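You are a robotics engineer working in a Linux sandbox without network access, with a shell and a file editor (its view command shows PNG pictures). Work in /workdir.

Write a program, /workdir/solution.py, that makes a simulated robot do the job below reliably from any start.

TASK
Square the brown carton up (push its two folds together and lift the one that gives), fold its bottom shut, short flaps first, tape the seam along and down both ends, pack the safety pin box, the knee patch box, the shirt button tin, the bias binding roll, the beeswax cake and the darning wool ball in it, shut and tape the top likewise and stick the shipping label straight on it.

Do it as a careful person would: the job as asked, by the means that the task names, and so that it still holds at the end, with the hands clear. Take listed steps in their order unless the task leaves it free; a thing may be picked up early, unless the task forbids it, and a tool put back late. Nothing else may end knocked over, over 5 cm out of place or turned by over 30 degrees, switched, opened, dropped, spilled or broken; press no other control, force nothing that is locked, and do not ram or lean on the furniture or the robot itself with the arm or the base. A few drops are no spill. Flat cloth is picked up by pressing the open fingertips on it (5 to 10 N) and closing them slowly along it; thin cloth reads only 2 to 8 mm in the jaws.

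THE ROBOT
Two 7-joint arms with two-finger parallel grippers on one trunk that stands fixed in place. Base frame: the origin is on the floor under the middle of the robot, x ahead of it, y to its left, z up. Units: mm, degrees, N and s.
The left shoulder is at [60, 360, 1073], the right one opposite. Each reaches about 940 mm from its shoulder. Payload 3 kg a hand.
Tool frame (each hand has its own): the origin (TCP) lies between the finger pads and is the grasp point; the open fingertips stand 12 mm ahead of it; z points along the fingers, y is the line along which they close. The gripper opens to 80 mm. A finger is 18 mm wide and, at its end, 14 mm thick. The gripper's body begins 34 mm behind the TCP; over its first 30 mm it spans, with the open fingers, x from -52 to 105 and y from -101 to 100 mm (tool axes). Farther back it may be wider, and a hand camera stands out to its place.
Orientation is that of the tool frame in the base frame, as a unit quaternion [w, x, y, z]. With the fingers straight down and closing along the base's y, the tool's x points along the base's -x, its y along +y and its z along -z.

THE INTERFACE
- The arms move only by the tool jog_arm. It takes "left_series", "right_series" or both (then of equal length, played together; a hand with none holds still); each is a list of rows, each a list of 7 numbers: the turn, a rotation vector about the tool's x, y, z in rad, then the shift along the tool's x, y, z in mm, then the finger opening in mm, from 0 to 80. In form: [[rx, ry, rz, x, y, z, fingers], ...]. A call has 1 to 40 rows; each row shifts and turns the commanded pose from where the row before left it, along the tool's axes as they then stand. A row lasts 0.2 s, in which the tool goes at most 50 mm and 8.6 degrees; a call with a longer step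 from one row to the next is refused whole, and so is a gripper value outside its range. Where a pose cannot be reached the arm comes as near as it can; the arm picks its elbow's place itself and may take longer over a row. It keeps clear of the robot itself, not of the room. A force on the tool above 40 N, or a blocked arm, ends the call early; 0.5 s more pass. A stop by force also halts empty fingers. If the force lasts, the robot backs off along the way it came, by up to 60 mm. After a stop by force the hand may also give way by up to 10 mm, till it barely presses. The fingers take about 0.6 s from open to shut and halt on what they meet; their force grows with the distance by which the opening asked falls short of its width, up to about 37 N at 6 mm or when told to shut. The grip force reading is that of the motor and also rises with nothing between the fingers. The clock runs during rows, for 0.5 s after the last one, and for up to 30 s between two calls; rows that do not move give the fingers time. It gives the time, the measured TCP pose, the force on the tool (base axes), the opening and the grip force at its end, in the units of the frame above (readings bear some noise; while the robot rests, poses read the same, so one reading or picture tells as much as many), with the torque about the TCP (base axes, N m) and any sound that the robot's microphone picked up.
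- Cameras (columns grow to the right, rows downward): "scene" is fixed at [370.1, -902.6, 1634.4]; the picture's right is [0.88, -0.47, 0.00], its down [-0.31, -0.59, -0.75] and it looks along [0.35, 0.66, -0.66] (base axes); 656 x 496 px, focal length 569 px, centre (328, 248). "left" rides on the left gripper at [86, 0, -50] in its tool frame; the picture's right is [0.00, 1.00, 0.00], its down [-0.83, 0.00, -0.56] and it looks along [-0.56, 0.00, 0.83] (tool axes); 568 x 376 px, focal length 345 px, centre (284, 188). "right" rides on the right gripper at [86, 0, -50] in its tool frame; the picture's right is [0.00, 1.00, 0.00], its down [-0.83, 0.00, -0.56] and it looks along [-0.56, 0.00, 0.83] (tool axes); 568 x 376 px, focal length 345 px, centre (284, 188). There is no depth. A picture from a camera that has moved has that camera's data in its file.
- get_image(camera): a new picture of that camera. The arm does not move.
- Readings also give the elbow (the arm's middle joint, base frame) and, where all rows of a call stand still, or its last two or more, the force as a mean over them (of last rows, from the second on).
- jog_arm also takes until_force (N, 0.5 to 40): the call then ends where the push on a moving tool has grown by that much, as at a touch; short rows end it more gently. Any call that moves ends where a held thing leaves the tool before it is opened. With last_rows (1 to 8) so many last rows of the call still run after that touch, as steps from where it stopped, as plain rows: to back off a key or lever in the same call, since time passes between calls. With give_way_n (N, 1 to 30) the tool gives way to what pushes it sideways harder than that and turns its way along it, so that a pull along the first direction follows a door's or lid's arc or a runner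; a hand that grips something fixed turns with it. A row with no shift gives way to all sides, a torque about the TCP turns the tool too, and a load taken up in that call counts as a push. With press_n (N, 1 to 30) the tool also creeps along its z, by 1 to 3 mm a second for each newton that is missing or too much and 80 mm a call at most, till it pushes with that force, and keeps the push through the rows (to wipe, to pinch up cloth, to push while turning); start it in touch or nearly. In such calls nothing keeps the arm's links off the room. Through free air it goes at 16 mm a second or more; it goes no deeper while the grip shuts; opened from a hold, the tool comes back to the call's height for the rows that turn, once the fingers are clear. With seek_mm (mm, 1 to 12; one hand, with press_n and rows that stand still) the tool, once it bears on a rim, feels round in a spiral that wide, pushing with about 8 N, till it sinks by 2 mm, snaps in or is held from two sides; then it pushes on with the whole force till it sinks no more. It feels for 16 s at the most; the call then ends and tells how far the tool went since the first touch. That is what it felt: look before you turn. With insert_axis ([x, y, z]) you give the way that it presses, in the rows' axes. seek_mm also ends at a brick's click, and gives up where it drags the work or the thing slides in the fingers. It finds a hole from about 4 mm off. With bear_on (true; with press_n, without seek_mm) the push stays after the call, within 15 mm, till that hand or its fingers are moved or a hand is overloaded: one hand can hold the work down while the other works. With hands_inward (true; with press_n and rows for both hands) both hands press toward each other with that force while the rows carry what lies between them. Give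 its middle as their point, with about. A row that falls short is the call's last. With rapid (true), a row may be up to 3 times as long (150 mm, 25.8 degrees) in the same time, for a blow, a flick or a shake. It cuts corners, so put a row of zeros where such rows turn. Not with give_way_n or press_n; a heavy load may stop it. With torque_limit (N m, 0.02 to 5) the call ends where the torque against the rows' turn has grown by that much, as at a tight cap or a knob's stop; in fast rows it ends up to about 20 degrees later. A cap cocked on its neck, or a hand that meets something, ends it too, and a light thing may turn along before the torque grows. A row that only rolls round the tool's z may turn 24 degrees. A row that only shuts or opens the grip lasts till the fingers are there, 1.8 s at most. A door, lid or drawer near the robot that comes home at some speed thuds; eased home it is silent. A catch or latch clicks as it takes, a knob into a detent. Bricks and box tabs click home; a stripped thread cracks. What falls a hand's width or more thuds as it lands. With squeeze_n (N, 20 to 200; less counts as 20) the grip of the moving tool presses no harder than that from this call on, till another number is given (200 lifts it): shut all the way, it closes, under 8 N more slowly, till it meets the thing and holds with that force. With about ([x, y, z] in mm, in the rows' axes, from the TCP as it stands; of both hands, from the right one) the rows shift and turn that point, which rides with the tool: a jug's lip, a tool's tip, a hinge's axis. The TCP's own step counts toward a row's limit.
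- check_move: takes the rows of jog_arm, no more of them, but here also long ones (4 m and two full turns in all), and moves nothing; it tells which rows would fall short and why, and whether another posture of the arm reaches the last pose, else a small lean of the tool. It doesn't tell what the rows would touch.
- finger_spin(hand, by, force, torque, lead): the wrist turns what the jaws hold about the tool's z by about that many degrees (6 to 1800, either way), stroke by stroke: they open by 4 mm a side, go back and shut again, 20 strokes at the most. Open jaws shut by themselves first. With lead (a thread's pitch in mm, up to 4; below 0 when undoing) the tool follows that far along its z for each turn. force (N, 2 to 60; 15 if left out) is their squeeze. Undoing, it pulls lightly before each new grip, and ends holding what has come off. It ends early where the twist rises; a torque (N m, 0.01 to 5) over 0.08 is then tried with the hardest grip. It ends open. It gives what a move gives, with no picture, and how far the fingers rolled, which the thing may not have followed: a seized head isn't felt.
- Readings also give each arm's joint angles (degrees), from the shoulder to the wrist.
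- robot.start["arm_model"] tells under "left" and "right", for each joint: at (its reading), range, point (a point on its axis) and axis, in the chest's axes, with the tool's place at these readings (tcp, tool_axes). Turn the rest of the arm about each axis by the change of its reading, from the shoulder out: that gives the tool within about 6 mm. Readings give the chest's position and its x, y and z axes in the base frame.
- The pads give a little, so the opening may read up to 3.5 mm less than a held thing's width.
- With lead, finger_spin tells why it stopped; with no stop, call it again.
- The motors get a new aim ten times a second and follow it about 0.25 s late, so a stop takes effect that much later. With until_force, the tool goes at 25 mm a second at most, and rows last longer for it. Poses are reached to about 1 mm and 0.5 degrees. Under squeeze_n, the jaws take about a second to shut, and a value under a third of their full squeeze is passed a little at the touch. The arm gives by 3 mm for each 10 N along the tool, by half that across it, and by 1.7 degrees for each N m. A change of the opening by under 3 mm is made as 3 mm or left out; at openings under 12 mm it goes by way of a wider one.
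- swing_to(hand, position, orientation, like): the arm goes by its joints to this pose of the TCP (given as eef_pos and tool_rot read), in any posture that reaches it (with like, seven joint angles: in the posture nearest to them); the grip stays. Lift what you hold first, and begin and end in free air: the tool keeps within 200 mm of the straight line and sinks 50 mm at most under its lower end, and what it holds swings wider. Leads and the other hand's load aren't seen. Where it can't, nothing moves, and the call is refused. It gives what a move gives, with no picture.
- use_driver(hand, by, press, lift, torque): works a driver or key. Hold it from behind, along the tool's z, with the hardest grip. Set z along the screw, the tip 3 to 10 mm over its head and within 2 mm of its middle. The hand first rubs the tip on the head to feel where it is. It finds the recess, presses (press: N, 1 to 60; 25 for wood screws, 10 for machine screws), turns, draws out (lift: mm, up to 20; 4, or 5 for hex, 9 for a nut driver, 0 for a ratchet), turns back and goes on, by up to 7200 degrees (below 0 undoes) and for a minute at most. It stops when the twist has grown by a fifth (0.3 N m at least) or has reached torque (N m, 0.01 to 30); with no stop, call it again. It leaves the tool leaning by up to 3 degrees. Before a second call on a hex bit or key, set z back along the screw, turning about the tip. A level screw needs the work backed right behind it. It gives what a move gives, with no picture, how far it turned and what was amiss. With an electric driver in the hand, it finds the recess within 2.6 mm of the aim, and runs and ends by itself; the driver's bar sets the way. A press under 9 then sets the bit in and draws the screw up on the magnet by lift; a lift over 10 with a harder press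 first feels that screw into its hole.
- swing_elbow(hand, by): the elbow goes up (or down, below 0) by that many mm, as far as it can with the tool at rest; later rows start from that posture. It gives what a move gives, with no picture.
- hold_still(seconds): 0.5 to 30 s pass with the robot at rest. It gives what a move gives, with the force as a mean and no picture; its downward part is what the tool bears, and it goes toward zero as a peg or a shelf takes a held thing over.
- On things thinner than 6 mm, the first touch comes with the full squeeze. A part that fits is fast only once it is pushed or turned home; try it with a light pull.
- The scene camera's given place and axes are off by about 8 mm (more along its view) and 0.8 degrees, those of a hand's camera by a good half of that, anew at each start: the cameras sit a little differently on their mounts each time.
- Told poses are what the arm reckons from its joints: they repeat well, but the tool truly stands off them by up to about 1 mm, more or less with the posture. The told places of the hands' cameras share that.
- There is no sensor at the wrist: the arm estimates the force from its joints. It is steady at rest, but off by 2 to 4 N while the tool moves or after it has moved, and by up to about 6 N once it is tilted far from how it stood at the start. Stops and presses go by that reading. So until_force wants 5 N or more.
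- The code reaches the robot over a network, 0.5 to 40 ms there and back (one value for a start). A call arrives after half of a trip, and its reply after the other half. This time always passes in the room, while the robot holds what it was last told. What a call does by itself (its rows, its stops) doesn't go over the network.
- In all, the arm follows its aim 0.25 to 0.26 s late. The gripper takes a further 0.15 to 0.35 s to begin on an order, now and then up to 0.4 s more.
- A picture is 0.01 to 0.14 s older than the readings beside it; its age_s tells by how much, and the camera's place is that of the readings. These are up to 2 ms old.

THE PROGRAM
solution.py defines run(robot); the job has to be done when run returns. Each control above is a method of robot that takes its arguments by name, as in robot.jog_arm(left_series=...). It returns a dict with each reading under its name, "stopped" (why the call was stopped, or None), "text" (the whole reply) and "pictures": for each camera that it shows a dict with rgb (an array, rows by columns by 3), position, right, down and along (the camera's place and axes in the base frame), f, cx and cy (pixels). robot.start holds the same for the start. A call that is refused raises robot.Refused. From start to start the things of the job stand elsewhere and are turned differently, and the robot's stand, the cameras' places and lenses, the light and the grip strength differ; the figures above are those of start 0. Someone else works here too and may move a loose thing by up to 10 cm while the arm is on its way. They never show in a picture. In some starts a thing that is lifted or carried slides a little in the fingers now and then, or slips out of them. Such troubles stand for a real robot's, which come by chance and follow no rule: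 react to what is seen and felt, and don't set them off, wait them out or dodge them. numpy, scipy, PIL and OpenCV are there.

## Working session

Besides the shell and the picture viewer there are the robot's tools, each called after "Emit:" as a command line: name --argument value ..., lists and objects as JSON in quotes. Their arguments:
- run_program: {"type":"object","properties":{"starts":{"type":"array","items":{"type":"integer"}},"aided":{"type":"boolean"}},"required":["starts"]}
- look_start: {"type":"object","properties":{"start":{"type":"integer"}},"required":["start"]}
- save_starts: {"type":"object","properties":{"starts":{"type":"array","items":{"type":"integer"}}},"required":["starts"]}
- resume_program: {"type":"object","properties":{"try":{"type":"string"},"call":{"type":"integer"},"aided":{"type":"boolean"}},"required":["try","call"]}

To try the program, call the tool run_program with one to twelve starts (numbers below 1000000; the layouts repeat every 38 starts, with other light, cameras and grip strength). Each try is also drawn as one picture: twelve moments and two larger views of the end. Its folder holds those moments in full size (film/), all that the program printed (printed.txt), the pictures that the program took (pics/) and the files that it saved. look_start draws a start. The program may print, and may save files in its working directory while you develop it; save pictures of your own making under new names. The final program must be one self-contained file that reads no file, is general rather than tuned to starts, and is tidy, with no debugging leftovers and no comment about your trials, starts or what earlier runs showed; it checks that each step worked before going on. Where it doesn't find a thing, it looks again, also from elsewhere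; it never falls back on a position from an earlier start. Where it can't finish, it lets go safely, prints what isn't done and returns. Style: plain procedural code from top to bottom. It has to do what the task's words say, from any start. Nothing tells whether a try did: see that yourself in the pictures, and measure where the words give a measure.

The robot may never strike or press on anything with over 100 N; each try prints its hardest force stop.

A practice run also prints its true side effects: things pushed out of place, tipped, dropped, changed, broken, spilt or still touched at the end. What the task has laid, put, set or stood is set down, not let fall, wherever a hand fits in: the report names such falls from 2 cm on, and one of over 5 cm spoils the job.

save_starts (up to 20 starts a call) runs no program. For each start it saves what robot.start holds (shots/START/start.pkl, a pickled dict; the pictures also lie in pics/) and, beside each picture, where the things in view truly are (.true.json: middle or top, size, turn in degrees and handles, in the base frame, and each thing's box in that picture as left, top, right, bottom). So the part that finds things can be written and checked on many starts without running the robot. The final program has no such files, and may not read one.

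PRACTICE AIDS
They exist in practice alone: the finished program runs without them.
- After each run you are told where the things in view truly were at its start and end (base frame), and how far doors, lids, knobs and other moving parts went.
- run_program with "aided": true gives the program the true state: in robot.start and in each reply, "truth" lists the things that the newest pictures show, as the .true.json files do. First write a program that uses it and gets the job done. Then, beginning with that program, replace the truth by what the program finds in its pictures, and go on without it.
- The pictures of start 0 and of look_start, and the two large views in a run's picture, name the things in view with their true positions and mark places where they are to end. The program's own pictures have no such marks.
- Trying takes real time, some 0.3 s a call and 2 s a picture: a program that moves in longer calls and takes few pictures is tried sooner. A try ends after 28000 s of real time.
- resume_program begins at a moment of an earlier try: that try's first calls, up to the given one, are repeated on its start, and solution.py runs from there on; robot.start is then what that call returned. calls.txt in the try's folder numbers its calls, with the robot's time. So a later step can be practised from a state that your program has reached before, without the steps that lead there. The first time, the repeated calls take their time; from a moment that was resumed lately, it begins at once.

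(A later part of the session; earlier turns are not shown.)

```bash
cd /workdir; sed -n 1,420p src/d_job.py
```

```text
# ---------------------------------------------------------------- squaring the carton up

def clearance(points, place, low, high):
    """How far the nearest of the points lies outside a rectangle given in a place's axes."""
    local = (points - place[:2]) @ np.array(sides(place))[:, :2].T
    return np.maximum(low - local, local - high).max(axis=1).min()


def outline(parts, place):
    """Points all round the footprints of a thing's parts."""
    hulls = [cv2.convexHull(part[:, :2].astype(np.float32))[:, 0] for part in placed(parts, place)]
    return np.vstack([np.linspace(hull, np.roll(hull, 1, axis=0), 120 // len(hull)).reshape(-1, 2) for hull in hulls])


def obstacles():
    """The outlines of the tape gun and of the tray."""
    return outline([GUN_ROLL, GUN_ROLLER, GUN_HANDLE], state["tape gun"]), outline(THINGS["tray"][1], state["tray"])


def stretch(hand, point, easy):
    """By how much a point lies farther from a shoulder than is easy, seen from above."""
    return max(0, np.linalg.norm(point[:2] - SHOULDER[hand][:2]) - easy)


def working_place():
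    """Where the carton stands between the tray and the tape gun while it is worked on."""
    gun, tray = obstacles()
    best_y = max(gun[:, 1].max() + 255, -10)
    places = [vec(x, y, np.interp(y, (-110, 50), (-4, 10))) for x in max(state["edge"] + 82, 600) + np.arange(0, 50, 10)
              for y in best_y - np.arange(0, 200, 5)]
    return max((place for place in places if clearance(tray, place, vec(-80, -115), vec(80, 115)) > 16 - stretch("left", place, 730) / 4),
               key=lambda place: place[1] - place[0])


def flap_room(points, box):
    """How far the points stay from the upright carton's splayed flaps, seen from above."""
    return min(clearance(points, box, -half, half) for half in (vec(155, 112), vec(78, 172)))


def packing_place(work):
    """Where the carton stands, turned across the left arm and well away from the items, while it is packed."""
    gun, tray = obstacles()
    items = np.array([state[name][:2] for name in ITEMS])

    def merit(place):
        room = min(clearance(things, place, -half, half) for things, half in ((gun, vec(145, 115)), (tray, vec(105, 115))))
        return 10 * min(room, 12) + min(flap_room(items, place), 115) + place[1] / 10 - place[0] / 4 - 3 * stretch("left", place, 725)

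    return max((vec(x, y, 55) for x in max(state["edge"] + 50, 600) + np.arange(0, 70, 10) for y in work[1] - np.arange(0, 200, 5)),
               key=merit)


def roomy_way(flat):
    """The places through which to slide the flat carton so that a hand fits in beside each fold; none if it lies well."""
    gun, tray = obstacles()
    things, nearest = np.vstack([gun, tray]), max(state["edge"] + 100, 560)

    def free(place):
        return clearance(things, place, vec(-121, -185), vec(121, 185))

    def merit(place):
        room = min(free(place), clearance(gun, place, vec(-105, -223), vec(105, 0)), clearance(tray, place, vec(-36, 0), vec(36, 218)))
        far = sum(stretch(hand, spot(place, 0, 185 * SIDE[hand], 0), 740) for hand in HANDS)
        near = max(0, nearest - place[0], 295 - stretch("right", spot(place, -330, 0, 0), 0))
        awkward = far + near / 3 + max(0, place[2] - 10, -place[2] - 15) / 1.5
        return min(room, 14) + 2 * min(room, 4) - awkward - np.abs(place - flat) @ (0.03, 0.03, 0.1)

    goals = [vec(x, y, yaw) for x in np.arange(nearest, 760, 15) for y in range(-260, 120, 5) for yaw in range(-30, 31, 5)]
    least, enough = min(free(flat) - 1, 10), merit(flat) + 5
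    for goal in itertools.takewhile(lambda place: merit(place) > enough, sorted(goals, key=merit, reverse=True)):
        for pivot in (goal[:2], flat[:2], (goal[:2] + flat[:2]) / 2):
            way = [flat, vec(*pivot, flat[2]), vec(*pivot, goal[2]), goal]
            lagging = [way[2], vec(*goal[:2], (flat[2] + goal[2]) / 2)]        # the carton turns less than the hand
            if all(free(place) > least for leg in (*zip(way, way[1:]), lagging) for place in np.linspace(*leg, 10)):
                return way
    return []


def slide_flat(way):
    """Presses the open fingertips on the flat carton and moves it over the bench."""
    def on_card(place, height):
        return put(TIP, spot(place, 0, 0, BENCH + 7 + height), lean(heading(place[2] - (way[0][2] + way[-1][2]) / 2), 0), 80)

    swing("right", on_card(way[0], 170), [on_card(place, 0) for place in way])
    move(right=[on_card(way[0], 30)])
    if not move(right=[on_card(way[0], 6)], mm=5, until_force=8):
        return move(right=[on_card(way[0], 170)])
    move(right=[on_card(way[0], -4)], mm=5)
    move(right=[on_card(place, -4) for place in way[1:]], mm=12, deg=5)
    move(right=[on_card(way[-1], 15), on_card(way[-1], 170)], mm=25)


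def make_room(flat):
    for _ in range(5):
        way = roomy_way(flat)
        if way:
            slide_flat(way)
            flat = find_flat(way[-1])
        if not way or np.abs(flat - way[-1]).max() < 5:
            break
    return flat


def at_fixed_fold(flat, inward, height, degrees=8):
    return put(TIP_EDGE, spot(flat, 0, 185 - inward, BENCH + height), lean(-sides(flat)[1], degrees), 40)


def at_giving_fold(flat, inward, height):
    return put(TIP_EDGE, spot(flat, 0, inward - 185, BENCH + height), lean(sides(flat)[1], -6), 40)


def push_folds(flat):
    """Pushes the folds together, lifts the one that gives until the walls stand square, and eases off."""
    def opened(angle, squeeze=0):
        slide = np.interp(angle, (30, 75), (0, 120))
        return (at_fixed_fold(flat, slide, np.interp(angle, (30, 45), (2.8, 9)), np.interp(angle, (45, 80), (8, 28))),
                at_giving_fold(flat, 148 - 150 * cos(angle) - slide + squeeze, 150 * sin(angle) - 7))

    move([at_fixed_fold(flat, -12, 40)], [at_giving_fold(flat, -12, 40)])
    move([at_fixed_fold(flat, -10, 2.8)], [at_giving_fold(flat, -10, 1)], mm=12)
    move([at_fixed_fold(flat, 2.5, 2.8)], [at_giving_fold(flat, 2.5, 1), at_giving_fold(flat, 2.5, 10.5)], mm=3)
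    for inward in np.arange(11, 26, 1.5):
        move([at_fixed_fold(flat, inward, 2.8)], [at_giving_fold(flat, inward, 10.5)], mm=2)
        if (force("left") - force("right")) @ sides(flat)[1] / 2 > 27:
            break
    move(*zip(opened(10, 8), opened(15, 4), opened(20, 1)), mm=4)
    move(*zip(*[opened(angle) for angle in (*range(25, 90, 5), *range(90, 39, -5))]), mm=10)
    move([opened(40)[0]], [opened(40, -25)[1]], mm=4)
    move([at_fixed_fold(flat, -15, 50), at_fixed_fold(flat, -15, 200)], [at_giving_fold(flat, -30, 130), at_giving_fold(flat, -30, 220)])


def square_up():
    """Opens the flat carton into a lying sleeve."""
    for _ in range(4):
        flat = make_room(state["box"])
        swing("right", at_giving_fold(flat, -15, 170))
        swing("left", at_fixed_fold(flat, -15, 170))
        state["box"], *_, share = fit_carton(flat, "flat", [photo(hand) for hand in HANDS])
        if share > 0.7 and np.abs(state["box"] - flat).max() < 8:
            push_folds(state["box"])
            if find_carton("lying", [photo(hand) for hand in HANDS]) and state["shear"] > 24:
                return
        park("left")
        state["box"] = find_flat(flat)
    raise Trouble("the carton did not open")


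def flap_grip(place, tilt):
    """The right hand's orientation for a long flap that points at the robot, dipped by tilt."""
    across, along = sides(place)
    return axes(across * cos(tilt) - Z * sin(tilt), -along)


def pinch(hand, what):
    fingers(hand, 0, squeeze_n=200)
    need(1.5 < gap(hand) < 7, f"the fingers did not get {what}", Miss)


def stand_on_end(again):
    """Takes the lying sleeve by its upper bottom flap and stands it at the working place, bottom up."""
    if again:
        look_at_carton("lying")
    flat, shear, box = state["box"], state["shear"], state["work"]
    across = sides(flat)[0]
    flap = spot(flat, -109, 75 - 75 * cos(shear), BENCH + 5 + 150 * sin(shear))
    end = spot(box, 154 * sin(shear) - 66, -75 * cos(shear), BENCH + 231)
    park("left")
    way = [(flap - across * 45 + Z * 20, flap_grip(flat, 32), 60), (flap + Z * 3, flap_grip(flat, 32)),
           (flap + Z * 60 + across * 10, flap_grip(flat, 45)), (flap + Z * 150 + across * 50, flap_grip(flat, 70)),
           (end + Z * 70, flap_grip(box, 95)), (end + Z * 20, flap_grip(box, 95))]
    swing("right", (flap - across * 50 + Z * 150, flap_grip(flat, 50)), way, -50 * again)
    move(right=way[:1])
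    move(right=way[1:2], mm=10)
    pinch("right", "the bottom flap")
    move(right=way[2:], mm=15, deg=4)
    move(right=[(end, flap_grip(box, 95))], mm=5)
    fingers("right", 30)
    move(right=[(end + Z * 100, flap_grip(box, 90))])
    state["box"] = box


def on_near_flap(box, z, height=0.0):
    """The left hand's pose for pinching the long flap on the robot's side."""
    return spot(box, -77, 15, z + 64 + height), lean(-sides(box)[1], state["slant"] * 0.7)


def take_near_flap(box, hinge):
    swing("left", on_near_flap(box, hinge, 100))
    move(left=[(*on_near_flap(box, hinge, 40), 44 if hinge == BOTTOM_HINGE else 64)])
    move(left=[on_near_flap(box, hinge)], mm=12)
    pinch("left", "the long flap")


def push_square(box, shear):
    """Swings the standing sleeve's right wall round to a right angle while the left hand holds the near wall."""
    across, along = sides(box)

    def at_wall(angle, off, height=55, degrees=0):
        wall = across * sin(angle) - along * cos(angle)
        outside = np.cross(wall, Z)
        return put(TIP, spot(box, -75, -110, BOTTOM_HINGE + height) + wall * 75 + outside * off, lean(-outside, degrees), 60)

    swing("right", at_wall(shear, 45, 150))
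    move(right=[at_wall(shear, 45), at_wall(shear, 25)])
    move(right=[at_wall(angle, 12) for angle in np.linspace(shear + 4, 90, 10)] + [at_wall(90, 10, 52, 30)], mm=8)


# ---------------------------------------------------------------- folding flaps

def on_flap(hinge, inward, angle, radius, R, opening, finger=TIP, card=3.5):
    """Fingertips against the outside of a flap that leans inward by an angle."""
    outside = Z * sin(angle) - inward * cos(angle)
    touch = hinge + (inward * sin(angle) + Z * cos(angle)) * radius + outside * (card + 9 * abs(R[:, 0] @ outside))
    return put(finger, touch, R, opening)


def behind_flap(hinge, inward, angle, radius, opening):
    """Leaning fingers outside a flap; one that is bent far out rests its edge on them."""
    if angle >= -35:
        return on_flap(hinge, inward, angle, radius, lean(inward, 35), opening)
    edge = hinge + (inward * sin(angle) + Z * cos(angle)) * 75 + (Z * sin(angle) - inward * cos(angle)) * 3.5
    return put((-9, 0, radius - 63), edge, lean(inward, 35), opening)


def astride_flap(hinge, inward, angle, radius, R):
    """Open fingers on both sides of a flap, the outer one pushing it inward with its pad."""
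    finger = TIP - R.T @ inward * 40
    if angle >= 0:
        return on_flap(hinge, inward, angle, radius, R, 80, finger)
    return put(finger - vec(0, 0, 15), hinge + inward * (75 * sin(angle) - 3.5) + Z * 75 * cos(angle), R, 80)


def bear_down(hand, newtons):
    """Lowers a hand until it presses with that force."""
    for _ in range(14):
        missing = newtons - force(hand)[2]
        if missing < 1.5:
            return
        move(**{hand: [shifted(aim(hand), -Z * min(missing / 3.5, 4))]})
    raise Trouble("the hand found nothing to hold down")


def pressing_seam(box, z, opening):
    """The left hand with a fingertip on each long flap."""
    return put(TIP, spot(box, 0, 70, z), lean(-sides(box)[1], 20), opening)


def hold_seam(box, top):
    """Presses the long flaps down with the left hand until they lie flat."""
    def bulge():
        return pose("left")[0][2] - pressing_seam(box, top + 4, 36)[0][2]

    move(left=[pressing_seam(box, top + 14, 40), pressing_seam(box, top, 36)], mm=4)
    for newtons in (14, 18, 22):
        bear_down("left", newtons)
        if bulge() < 3:
            break
    need(bulge() < 8, "the long flaps do not lie flat")


def fold_shut(box, hinge, splay):
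    """Folds the short flaps and then the long ones. The left hand begins on the near flap and ends holding the seam down."""
    across, along = sides(box)
    pushed = box - across * (12 if hinge == BOTTOM_HINGE else 7)        # folding the far flap draws the carton nearer

    def at(a, b, h):
        return spot(box, b, a, hinge + h)

    def on_right_flap(a, h):
        return put(TIP, at(a, 0, h), lean(along, 47), 60)

    def on_near_end(angle, back=0):
        fold = turn(along, angle)
        return at(0, -75.25, 4) + fold @ (Z * 56 - along * (97 + back) - across * 1.75), fold @ lean(along, 70)

    def on_far_flap(angle, a=0):
        return astride_flap(at(a, 75.25, 4), -across, angle, 60, lean(-along, 24 + state["slant"] / 2))

    move(right=[behind_flap(at(-110, 0, 0), along, angle, 55, 60) for angle in range(-splay, 6, 5)]
         + [on_right_flap(-95, 48), on_right_flap(-91, 30), on_right_flap(-88, 9)], mm=6)
    fingers("left", 30)
    way = [astride_flap(at(110, 42, 0), -along, angle, 60 + max(0, angle) / 10, turn(across, -state["slant"]) @ lean(-across, 5))
           for angle in (-splay - 10, *range(-splay, 91, 5))]
    move(left=[at_height(aim("left"), hinge + 115), at_height(way[0], hinge + 115), way[0]])
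    move(left=way[1:], mm=6)

    move(right=[on_right_flap(-100, 20), on_right_flap(-150, 40)], mm=10)
    move(right=[(*on_near_end(-8, 45), 50), on_near_end(-8)], mm=15)
    pinch("right", "the near long flap")
    move(right=[on_near_end(angle) for angle in range(-5, 61, 5)], mm=8, deg=5)
    move(left=[(at(50, 30, 105), turn(across, -15) @ aim("left")[1])], mm=15)
    move(left=[at_height(on_far_flap(-20), hinge + 108), on_far_flap(-20)])
    move(left=[on_far_flap(angle) for angle in (*range(-10, 51, 10), 60)] + [on_far_flap(60, 70), pressing_seam(pushed, hinge + 41, 52)], mm=7)
    fingers("right", 14)
    move(right=[on_near_end(60, 50), (at(-300, -50, 170), lean(along, 20), 80)], mm=20)
    hold_seam(pushed, hinge + 4)


def splay_flaps(box, outward, reach, hinge, degrees):
    """Bends a pair of opposite flaps far outward, so that they stay out of the way."""
    def inside(hand, angle):
        out = outward * SIDE[hand]
        R = lean(-out, np.interp(angle, (60, 120), (20, 0)))
        return on_flap(spot(box, 0, 0, hinge) + out * reach, out, angle, 58, R, 40, card=0)

    for hand in ("right", "left"):
        swing(hand, at_height(inside(hand, -10), 1130), [inside(hand, -10), inside(hand, degrees)], -15)
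    move(*[[at_height(inside(hand, -10), 1075), inside(hand, -10)] for hand in HANDS], mm=18)
    angles = [*range(0, degrees, 10), *range(degrees, degrees // 2 - 11, -10)]
    move(*[[inside(hand, angle) for angle in angles] for hand in HANDS], mm=8, deg=4)
    move(*[[at_height(aim(hand), 1110)] for hand in HANDS])


def raise_long_flaps(box):
    """Bends the splayed long flaps back until they stand nearly upright."""
    def outside(hand, angle, off=0):
        out = sides(box)[0] * SIDE[hand]
        return shifted(behind_flap(spot(box, 0, 0, TOP_HINGE + 4) + out * 75.25, -out, angle, 60, 40), out * off)

    for hand in ("right", "left"):
        swing(hand, at_height(outside(hand, -80, 20), 1060))
    move(*[[outside(hand, -80, 20)] for hand in HANDS], mm=20)
    move(*[[outside(hand, angle) for angle in (*range(-80, 20, 10), *range(20, -31, -10))] for hand in HANDS], mm=9)
    move(*[[at_height(aim(hand), 1110)] for hand in HANDS])


# ---------------------------------------------------------------- turning the carton

def drag_round(box, goal, lift):
    """Turns the upright carton on the bench by its near long flap, which the left hand then still holds."""
    park("right")
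    take_near_flap(box, TOP_HINGE)
    try:
        move(left=[on_near_flap(place, TOP_HINGE, lift) for place in np.linspace(box, goal, 9)] + [on_near_flap(goal, TOP_HINGE)],
             mm=10, deg=4)
    finally:
        p, R = aim("left")
        yaw = yaw_of(R[:, 0]) - 90
        state["box"] = vec(*spot((*p[:2], yaw), 77, -15, 0)[:2], wrap(yaw))


def tip_over(box, goal):
    """Clamps the taped carton between both hands and lays it on its side, the open end toward the robot."""
    def on_end(hand, place, roll, off, b, z):
        out = sides(place)[1] * SIDE[hand]
        return put(TIP, spot(place, b, 0, z) + out * (113.5 + off), turn(sides(place)[1], roll) @ axes(-out, -Z), 30)

    def both(*stages, **options):
        move(*[[on_end(hand, *stage) for stage in stages] for hand in HANDS], **options)

    for hand in ("right", "left"):
        swing(hand, on_end(hand, box, 125, 40, -48, 1150), [on_end(hand, box, 125, 0, -48, 1016), on_end(hand, goal, 215, 0, 69, 1007)], -10)
    both((box, 125, 40, -48, 1100), (box, 125, 20, -48, 1016))
    both((box, 125, -7, -48, 1016), mm=3)
    both((box, 125, -7, -48, 1066), mm=10)
    both(*[(box + (goal - box) * k, 125 + 90 * k, -7, 117 * k - 48, 1066) for k in np.linspace(0, 1, 10)[1:]], deg=5)
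    both((goal, 215, -7, 69, 1007), mm=8)
    both((goal, 215, 20, 69, 1007), mm=5)
    both((goal, 215, 40, 69, 1150))
    state["box"] = vec(*spot(goal, 54, 0, 0)[:2], goal[2])


def set_upright(side, box):
    """Takes the carton that lies on its side by the upper long flap and stands it at the working place."""
    across = sides(side)[0]
    flap, end = spot(side, -100, 0, BENCH + 155.5), spot(box, 77, 0, BENCH + 149)
    park("left")
    way = [(flap - across * 60, flap_grip(side, 0), 50), (flap, flap_grip(side, 0)),
           (flap + Z * 40 + across * 20, flap_grip(side, 10)), (flap + Z * 70 + across * 70, flap_grip(side, 45)),
           (end + Z * 32, flap_grip(box, 93))]
    swing("right", (flap - across * 70 + Z * 110, flap_grip(side, 35)), way)
    move(right=way[:1])
    move(right=way[1:2], mm=12)
    pinch("right", "the top flap")
    move(right=way[2:], mm=15, deg=4)
    move(right=[(end, flap_grip(box, 90))], mm=5)
    fingers("right", 30)
    move(right=[(end + Z * 45, flap_grip(box, 90)), (end + Z * 100 - across * 60, flap_grip(box, 90))])
    state["box"] = box


# ---------------------------------------------------------------- taping

GUN_UPRIGHT = (vec(680, -420, 1180), axes(heading(-45), Z))       # the gun is turned through this pose, well over the bench


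def on_handle(gun, height=0.0):
    return spot(gun, -45, -18, BENCH + 43.5 + height), lean(heading(gun[2]), 0)


def take_gun():
    for _ in range(6):
        swing("right", on_handle(state["tape gun"], 190), [on_handle(state["tape gun"])])
        if has_moved("tape gun", "right"):
            continue
        gun = state["tape gun"]
        move(right=[(*on_handle(gun, 70), 40), on_handle(gun, 35)])
        if move(right=[on_handle(gun)], mm=5, until_force=8):
            fingers("right", 0, squeeze_n=200)
            if 18 < gap("right") < 26:
                home = state.setdefault("gun's home", gun)
                return move(right=[on_handle(gun, 30), on_handle(gun, 130), on_handle((gun + home) / 2, 130), on_handle(home, 130)])
            fingers("right", 50)
        move(right=[on_handle(gun, 190)])
    raise Trouble("the fingers did not get the tape gun")


def put_gun_back():
    home, lying = state["gun's home"], aim("right")[1][2, 2] < -0.9
    move(right=([] if lying else [GUN_UPRIGHT]) + [on_handle(home, 130), on_handle(home, 40)], mm=48, deg=8)
    move(right=[on_handle(home, 12), on_handle(home, 5), on_handle(home)], mm=20)
    fingers("right", 50)
    state["tape gun"] = state.pop("gun's home")
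    move(right=[on_handle(home, 250)])


def crossing(box, top):
    """The left hand's way over the right arm, down to where it holds the carton against the roller's push."""
```

```bash
cd /workdir; sed -n 420,815p src/d_job.py
```

```text
    """The left hand's way over the right arm, down to where it holds the carton against the roller's push."""
    return [(vec(705, 450, top + 205), lean(X, 21)), (spot(box, 10, 250, top + 222), lean(X, 3)),
            (spot(box, 10, 50, top + 170), lean(X, 8)),
            *[put(TIP_EDGE, spot(box, 0, 15, top + h), lean(sides(box)[0], 0), 20) for h in (70, 20, 1)]]


def run_tape(box, top):
    """Runs the tape up the right wall, along the seam and down the left wall. The left hand begins on the seam."""
    across, along = sides(box)
    offset = -10 * along

    def roller(a, h, pitch):
        return put(ROLLER, spot(box, 0, a, top + h) + offset, axes(across, along * cos(pitch) + Z * sin(pitch)))

    def press(stage, inward, newtons, stiffness):
        """Shifts the rest of the way until the roller presses that hard at this stage."""
        for _ in range(14):
            move(right=[roller(*stage)], mm=4)
            missing = newtons + (force("right") - unloaded) @ inward
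            if abs(missing) < 1 + stiffness / 4:
                return
            offset[:] += inward * np.clip(missing / stiffness, -4, 4)
        raise Trouble("the tape gun's roller did not find the carton")

    move(right=[GUN_UPRIGHT, *[roller(a, -41, 81) for a in (-165, -145, -132)]], mm=48, deg=8)
    unloaded = force("right")
    press((-121, -41, 81), along, 5, 1.3)
    move(right=[roller(a, h, 81) for a, h in ((-119, -41), (-119, -4), (-124, 6), (-121, 20), (-100, 20))], mm=5)
    need(heard("rip"), "the tape did not take on the right wall")
    press((-100, 11.5, 81), -Z, 9, 4)
    move(right=[roller(-80, 11.5, 80)], mm=5)

    over = crossing(box, top)
    move(left=[shifted(aim("left"), Z * 20), shifted(aim("left"), Z * 50), (over[0][0], aim("left")[1])], mm=48)
    swing("left", over[0], over[1:], -45, lambda angles: angles[1] > 0)
    move(right=[roller(-60, 11, 70), roller(0, 9.5, 55), roller(100, 8, 35)], mm=10)
    need(heard("rip"), "the tape did not run along the seam")
    move(right=[roller(106, 7, 0)], deg=5)

    move(left=over[1:-1], mm=45)
    move(left=over[-1:], mm=5)
    bear_down("left", 15)
    offset += along * offset[2]
    move(right=[roller(120, 7, 0), roller(133, 3, 0), roller(133, -9, 1)], mm=4)
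    heard("rip")
    for stage in ((124, -9, 2), (123, -25, 11), (122, -41, 20)):
        press(stage, -along, 7, 2.2)
    move(right=[roller(134, -41, 20)], mm=4)
    need(heard("rip"), "the tape did not take on the left wall")
    state["taped"] = top
    move(left=over[-2::-1], mm=45)
    move(right=[roller(134, -41, 47), roller(164, -19, 47), roller(166, 45, 47)], mm=15, deg=5)
    need(heard("snap"), "the tape was not cut")
    move(right=[roller(0, 45, 55), roller(-170, 45, 70)], mm=48)


def tip_gun_over(standing):
    """Pushes a gun that stands on its edge over, so that it lies with its hub up."""
    def beside(y, height):
        return put(TIP, spot(standing, -10, y, BENCH + height), lean(heading(standing[2]), 0), 0)

    swing("right", beside(65, 230))
    move(right=[beside(65, 85)], mm=25)
    move(right=[beside(-35, 90)], mm=8)
    move(right=[(*beside(-20, 230)[:2], 50)])


def find_dropped_gun(near):
    """Looks for the gun round the place where it fell, and leaves it lying ready to be taken."""
    for y in np.minimum(near[1] - vec(80, 80, 230, -70), -280):
        views = [look_down("right", x, y) for x in (760, 560)]
        gun = find_in("tape gun", views, near, 450)
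        if gun is not None:
            return vec(*gun[:2], wrap(gun[2] - 55) + 55)
        standing = find_in("standing tape gun", views, near, 450)
        if standing is not None:
            tip_gun_over(standing)
    raise Trouble("the tape gun was not found where it fell")


def after_dropping_gun(box, top):
    """Takes the right hand away, keeps the seam shut while it is not yet taped, and finds the gun."""
    near, left = aim("right")[0], aim("left")[0]
    on_seam = left[2] < top + 25 and left[1] > near[1]
    if left[1] < 300 and not on_seam:
        move(left=crossing(box, top)[-2::-1], mm=45)
    move(right=[(*at_height(aim("right"), max(near[2], top + 150)), 50)])
    park("right")
    if state["taped"] != top:
        if not on_seam:
            swing("left", pressing_seam(box, top + 150, 36))
            move(left=[pressing_seam(box, top + 30, 40)], mm=20)
        hold_seam(box, top)
    state["tape gun"] = find_dropped_gun(near)


def tape_seam(form, top):
    for _ in range(5):
        box = look_at_carton(form, ["right"])
        try:
            take_gun()
            if state["taped"] != top:
                run_tape(box, top)
            return put_gun_back()
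        except Slip:
            print("The tape gun slipped out of the fingers.")
            after_dropping_gun(box, top)
        except Miss as miss:
            raise Trouble(f"{miss} with the tape gun") from None
    raise Trouble("the tape gun keeps slipping out")


# ---------------------------------------------------------------- packing

def item_grip(name):
    """The direction, in the item's axes, and the lean with which the left hand takes an item, and its width that way."""
    place, grips = state[name], []
    others = np.vstack([outline(THINGS[other][1], state[other]) for other in state["unpacked"] if other != name] + [[0, 0]])
    for offset, width in ITEMS[name]["grips"]:
        span = vec(14, width / 2 + 26)
        crowding = max(0, 3 - clearance(others, place + (0, 0, offset), -span, span))
        for degrees in (23, 26, 29, 32, 35):
            wrist = spot(place, 0, 0, TRAY_FLOOR + 20) - lean(heading(place[2] + offset), degrees)[:, 2] * 207
            excess = max(0, np.linalg.norm(wrist - SHOULDER["left"]) - 780)
            twist = wrap(place[2] + offset - yaw_of(wrist - SHOULDER["left"]))
            awkward = abs(twist) / 9 + 2 * max(0, 30 - abs(twist + 32))
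            tcp, R, _ = on_item(name, (offset, degrees, width), 0)
            hitting = max(0, 12 - flap_room((tcp + HAND_BODY @ R.T)[:, :2], state["box"]))
            grips.append((excess + degrees + width / 2 + awkward + 6 * (crowding + hitting), offset, degrees, width))
    for _, *grip in sorted(grips):
        if all(postures("left", on_item(name, grip, height), 0) for height in (0, 190)):
            return grip
    raise Trouble(f"the {name} is out of reach")


def held_at(name):
    return min(ITEMS[name]["height"] - 1, 23)


def on_item(name, grip, height):
    offset, degrees, width = grip
    toward = heading(state[name][2] + offset)
    point = spot(state[name], 0, 0, TRAY_FLOOR + held_at(name) + height) - toward * max(0, height - 50) * 0.5
    return point, lean(toward, degrees, 1), min(width + 20, 80)


def take_item(name):
    """Goes down over an item, looks whether it is still there, and grips it. Returns the grip."""
    for _ in range(6):
        grip = item_grip(name)
        swing("left", on_item(name, grip, 190), [on_item(name, grip, 0)])
        if has_moved(name, "left"):
            continue
        move(left=[on_item(name, grip, 50), on_item(name, grip, 30)])
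        move(left=[on_item(name, grip, 0)], mm=5, until_force=8)
        if aim("left")[0][2] < on_item(name, grip, 6)[0][2] and still_there(name, "left"):
            fingers("left", 0, squeeze_n=20)
            if 0.55 < gap("left") / grip[2] < 1.2:
                return grip
            fingers("left", on_item(name, grip, 0)[2])
        move(left=[shifted(aim("left"), Z * 50), at_height(shifted(aim("left"), -X * 60), 1090)])
    raise Trouble(f"the fingers did not get the {name}")


def set_in_carton(name, grip):
    """Carries an item over and sets it down on one of two stacks, one on each side of the carton's middle line."""
    box, side = state["box"], ITEMS[name]["stack"]
    across, along = sides(box)
    rest = state["level"][side] + held_at(name)

    def in_carton(z):
        return spot(box, 35 * side, 0, z) + along * max(0, z - 1065), lean(across * side, grip[1], 1)

    move(left=[on_item(name, grip, 50)[:2], on_item(name, grip, 200)[:2]], mm=35)
    swing("left", in_carton(1120), [in_carton(1065), in_carton(900)])
    move(left=[in_carton(1065), in_carton(rest + 16)], mm=30)
    move(left=[in_carton(rest - 1)], mm=5, until_force=6)
    need(gap("left") > grip[2] / 2, f"the {name} was lost on the way", Miss)
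    fingers("left", min(grip[2] + 10, 80))
    move(left=[in_carton(1065), in_carton(1120)], mm=25)


def fell_in(name):
    """Looks for an item that slipped out. Returns whether it lies in the carton."""
    near = aim("left")[0]
    back_off("left")
    state[name] = search(name, "left", near, 300)
    return clearance(state[name][None, :2], state["box"], vec(-70, -105), vec(70, 105)) < 0


def pack_items(again):
    if again:
        look_at_carton("open")
    park("right")
    while state["unpacked"]:
        name = state["unpacked"][0]
        try:
            set_in_carton(name, take_item(name))
        except Miss:
            if not fell_in(name):
                raise
        state["level"][ITEMS[name]["stack"]] += ITEMS[name]["height"]
        state["unpacked"].remove(name)


# ---------------------------------------------------------------- labelling

def label_grip(toward, tilt):
    """The pads dip by tilt along the label, and the fingers come in at a slant from its right."""
    return axes(toward * cos(tilt) - Z * sin(tilt), np.cross(Z, toward)) @ turn(Y, 35)


def take_label():
    """Pinches the label's overhanging end and peels it off the feeder."""
    swing("right", viewpoint(spot(state["label"], 0, 0, LABEL_LEVEL), 260, lean(heading(state["label"][2]), 20, 1)))
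    has_moved("label", "right")
    label = state["label"]

    def at_end(inward, height, tilt=38):
        return spot(label, inward - 57, 0, LABEL_LEVEL + height), label_grip(heading(label[2]), tilt)

    swing("right", at_end(-30, 130, 50), [at_end(-25, 10), at_end(-4, 52, 30)])
    move(right=[(*at_end(-25, 10), 28)], mm=20)
    move(right=[at_end(-5, 5), at_end(11, 5), at_end(12, 20.5)], mm=6)
    fingers("right", 0, squeeze_n=200)
    move(right=[at_end(12, 26), at_end(-4, 52, 30)], mm=6)
    need(0.2 < gap("right") < 3, "the fingers did not get the label", Miss)
    move(right=[at_end(0, 200, 45)], mm=30)


def holding_label(place, x, height, tilt):
    return spot(place, x, 0, TOP + height), label_grip(heading(place[2]), tilt)


def lay_label(goal):
    """Lays the held label on the top, and lays it anew until the left hand's camera sees it straight. Returns where the hand aimed."""
    aimed, laying = goal.copy(), ((-12, 85, 35), (-25, 58, 45), (-37, 33, 58))
    swing("right", holding_label(goal, -60, 160, 35), [holding_label(goal, *stage) for stage in laying])
    move(right=[holding_label(goal, -20, 120, 35)], mm=20)
    swing("left", on_label(goal, 125, 160))
    for _ in range(4):
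        move(right=[holding_label(aimed, *stage) for stage in laying], mm=6)
        seen, share = fit_shape(lambda x: placed(HELD_LABEL, x), "pale", goal, (10, 10, 8), [photo("left")])
        need(share > 0.4, "the label does not lie on the carton")
        if np.all(np.abs(seen - goal) < (8, 8, 2.5)):
            return aimed
        move(right=[holding_label(aimed, *stage) for stage in laying[::-1]], mm=6)
        aimed += goal - seen
    raise Trouble("the label does not lie straight")


def on_label(place, x, height, degrees=32):
    """The left hand with the lower edge of its fingertips over a point of the label."""
    return put(TIP + X * 9, spot(place, x, 0, TOP + height), lean(-heading(place[2]), degrees), 30)


def stick_label(box):
    """Lays the label along the top, holds its far end with the left hand, lets go and presses it on."""
    goal = box + (0, 0, 90)
    aimed = lay_label(goal)
    move(left=[on_label(goal, 70, 55), on_label(goal, 45, 8)])
    move(left=[on_label(goal, 45, -8)], mm=3)
    fingers("right", 16)
    move(right=[holding_label(aimed, -72, 33, 58)], mm=4)
    move(right=[holding_label(goal, -130, 60, 58), shifted(holding_label(goal, -250, 170, 58), -sides(box)[0] * 80)], mm=20)
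    move(left=[on_label(goal, 45, 8)] + [on_label(goal, x, height, 12) for x in (45, 22, 0, -22, -45) for height in (8, -8, 8)], mm=5)
    move(left=[on_label(goal, 0, 60, 12), on_label(goal, 100, 200, 12)])


# ---------------------------------------------------------------- the job

def find_things(again):
    state["box"] = survey()
    state["work"] = working_place()
    state["slant"] = min(stretch("left", state["work"], 730), 20)       # the left hand leans to reach over a far carton


def open_sleeve(again):
    square_up()


def fold_bottom(again):
    box = look_at_carton("sleeve")
    park("right")
    take_near_flap(box, BOTTOM_HINGE)
    push_square(box, state["shear"])
    fold_shut(box, BOTTOM_HINGE, 5)
    state["shear"] = 90


def tape_bottom(again):
    tape_seam("bottom up", BOTTOM)


def lay_on_side(again):
    tip_over(look_at_carton("bottom up"), state["work"])


def stand_upright(again):
    set_upright(look_at_carton("on its side"), vec(max(state["edge"] + 55, 600), *state["work"][1:]))


def splay_short_flaps(again):
    box = look_at_carton("open")
    splay_flaps(box, sides(box)[1], 110, TOP_HINGE, 100)
    state["flaps"][1::2] = -45


def turn_for_packing(again):
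    drag_round(look_at_carton("open"), packing_place(state["work"]), 8)
    fingers("left", 30)
    move(left=[at_height(aim("left"), 1130)])


def splay_long_flaps(again):
    box = look_at_carton("open")
    splay_flaps(box, sides(box)[0], 75.25, TOP_HINGE + 4, 150)
    state["flaps"][::2] = -70
    look_at_carton("open")
    need(state["flaps"][::2].max() < -55, "the long flaps did not stay open", Miss)


def raise_flaps(again):
    raise_long_flaps(look_at_carton("open"))
    state["flaps"][::2] = -10


def fold_top(again):
    drag_round(look_at_carton("open"), state["work"], 1)
    box = look_at_carton("open", ["right"])
    start = shifted(behind_flap(spot(box, 0, -110, TOP_HINGE), sides(box)[1], -60, 55, 60), -sides(box)[1] * 20)
    swing("right", at_height(start, 1130))
    move(right=[start])
    fold_shut(box, TOP_HINGE, 55)


def tape_top(again):
    tape_seam("shut", TOP)


def label_top(again):
    box = look_at_carton("shut")
    park("left")
    fingers("right", 0, squeeze_n=200)
    if not (again and 0.2 < gap("right") < 3):          # a label that was not stuck on may still cling to the finger
        take_label()
    stick_label(box)
    face = block(range(-30, 31, 5), range(-48, 49, 6), [TOP - BENCH])
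    need(shows(views_of_carton(HANDS, 50), "pale", *placed([face], box)) > 0.6, "the label is not on the carton", Miss)
    for hand in HANDS:
        park(hand)


STEPS = [("finding the things", find_things), ("squaring the carton up", open_sleeve), ("standing it on end", stand_on_end),
         ("folding the bottom", fold_bottom), ("taping the bottom", tape_bottom), ("laying it on its side", lay_on_side),
         ("standing it upright", stand_upright), ("opening the short flaps", splay_short_flaps),
         ("turning it for packing", turn_for_packing), ("opening the long flaps", splay_long_flaps), ("packing", pack_items),
         ("raising the long flaps", raise_flaps), ("folding the top", fold_top), ("taping the top", tape_top),
         ("labelling", label_top)]


def do(step):
    """Does a step, and begins it again where the fingers missed or lost their thing."""
    for tries in range(5):
        try:
            return step(again=tries > 0)
        except Miss as miss:
            print(f"Once more: {miss}.")
            for hand in HANDS:
                back_off(hand)
    raise Trouble("the fingers keep missing")


def let_go():
    """Sets down what the hands hold and takes them away."""
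    for hand in HANDS:
        with contextlib.suppress(Trouble, state["robot"].Refused):
            if hand == "right" and "gun's home" in state and 18 < gap(hand) < 26:
                move(right=[shifted(aim(hand), Z * 30), at_height(aim(hand), 1250)], mm=20)
                put_gun_back()
            elif state["opening"][hand] == 0 and gap(hand) > 0.2:
                move(**{hand: [at_height(aim(hand), BENCH + 15)]}, mm=5, until_force=6)
        with contextlib.suppress(Trouble, state["robot"].Refused):
            back_off(hand)
            park(hand)


def run(robot):
    begin(robot)
    for done, (_, step) in enumerate(STEPS):
        try:
            do(step)
        except (Trouble, robot.Refused) as trouble:
            print(f"Stopped: {trouble}. Not done: " + ", ".join(what for what, _ in STEPS[done:]) + ".")
            return let_go()
    print("The carton is packed, taped and labelled.")
```

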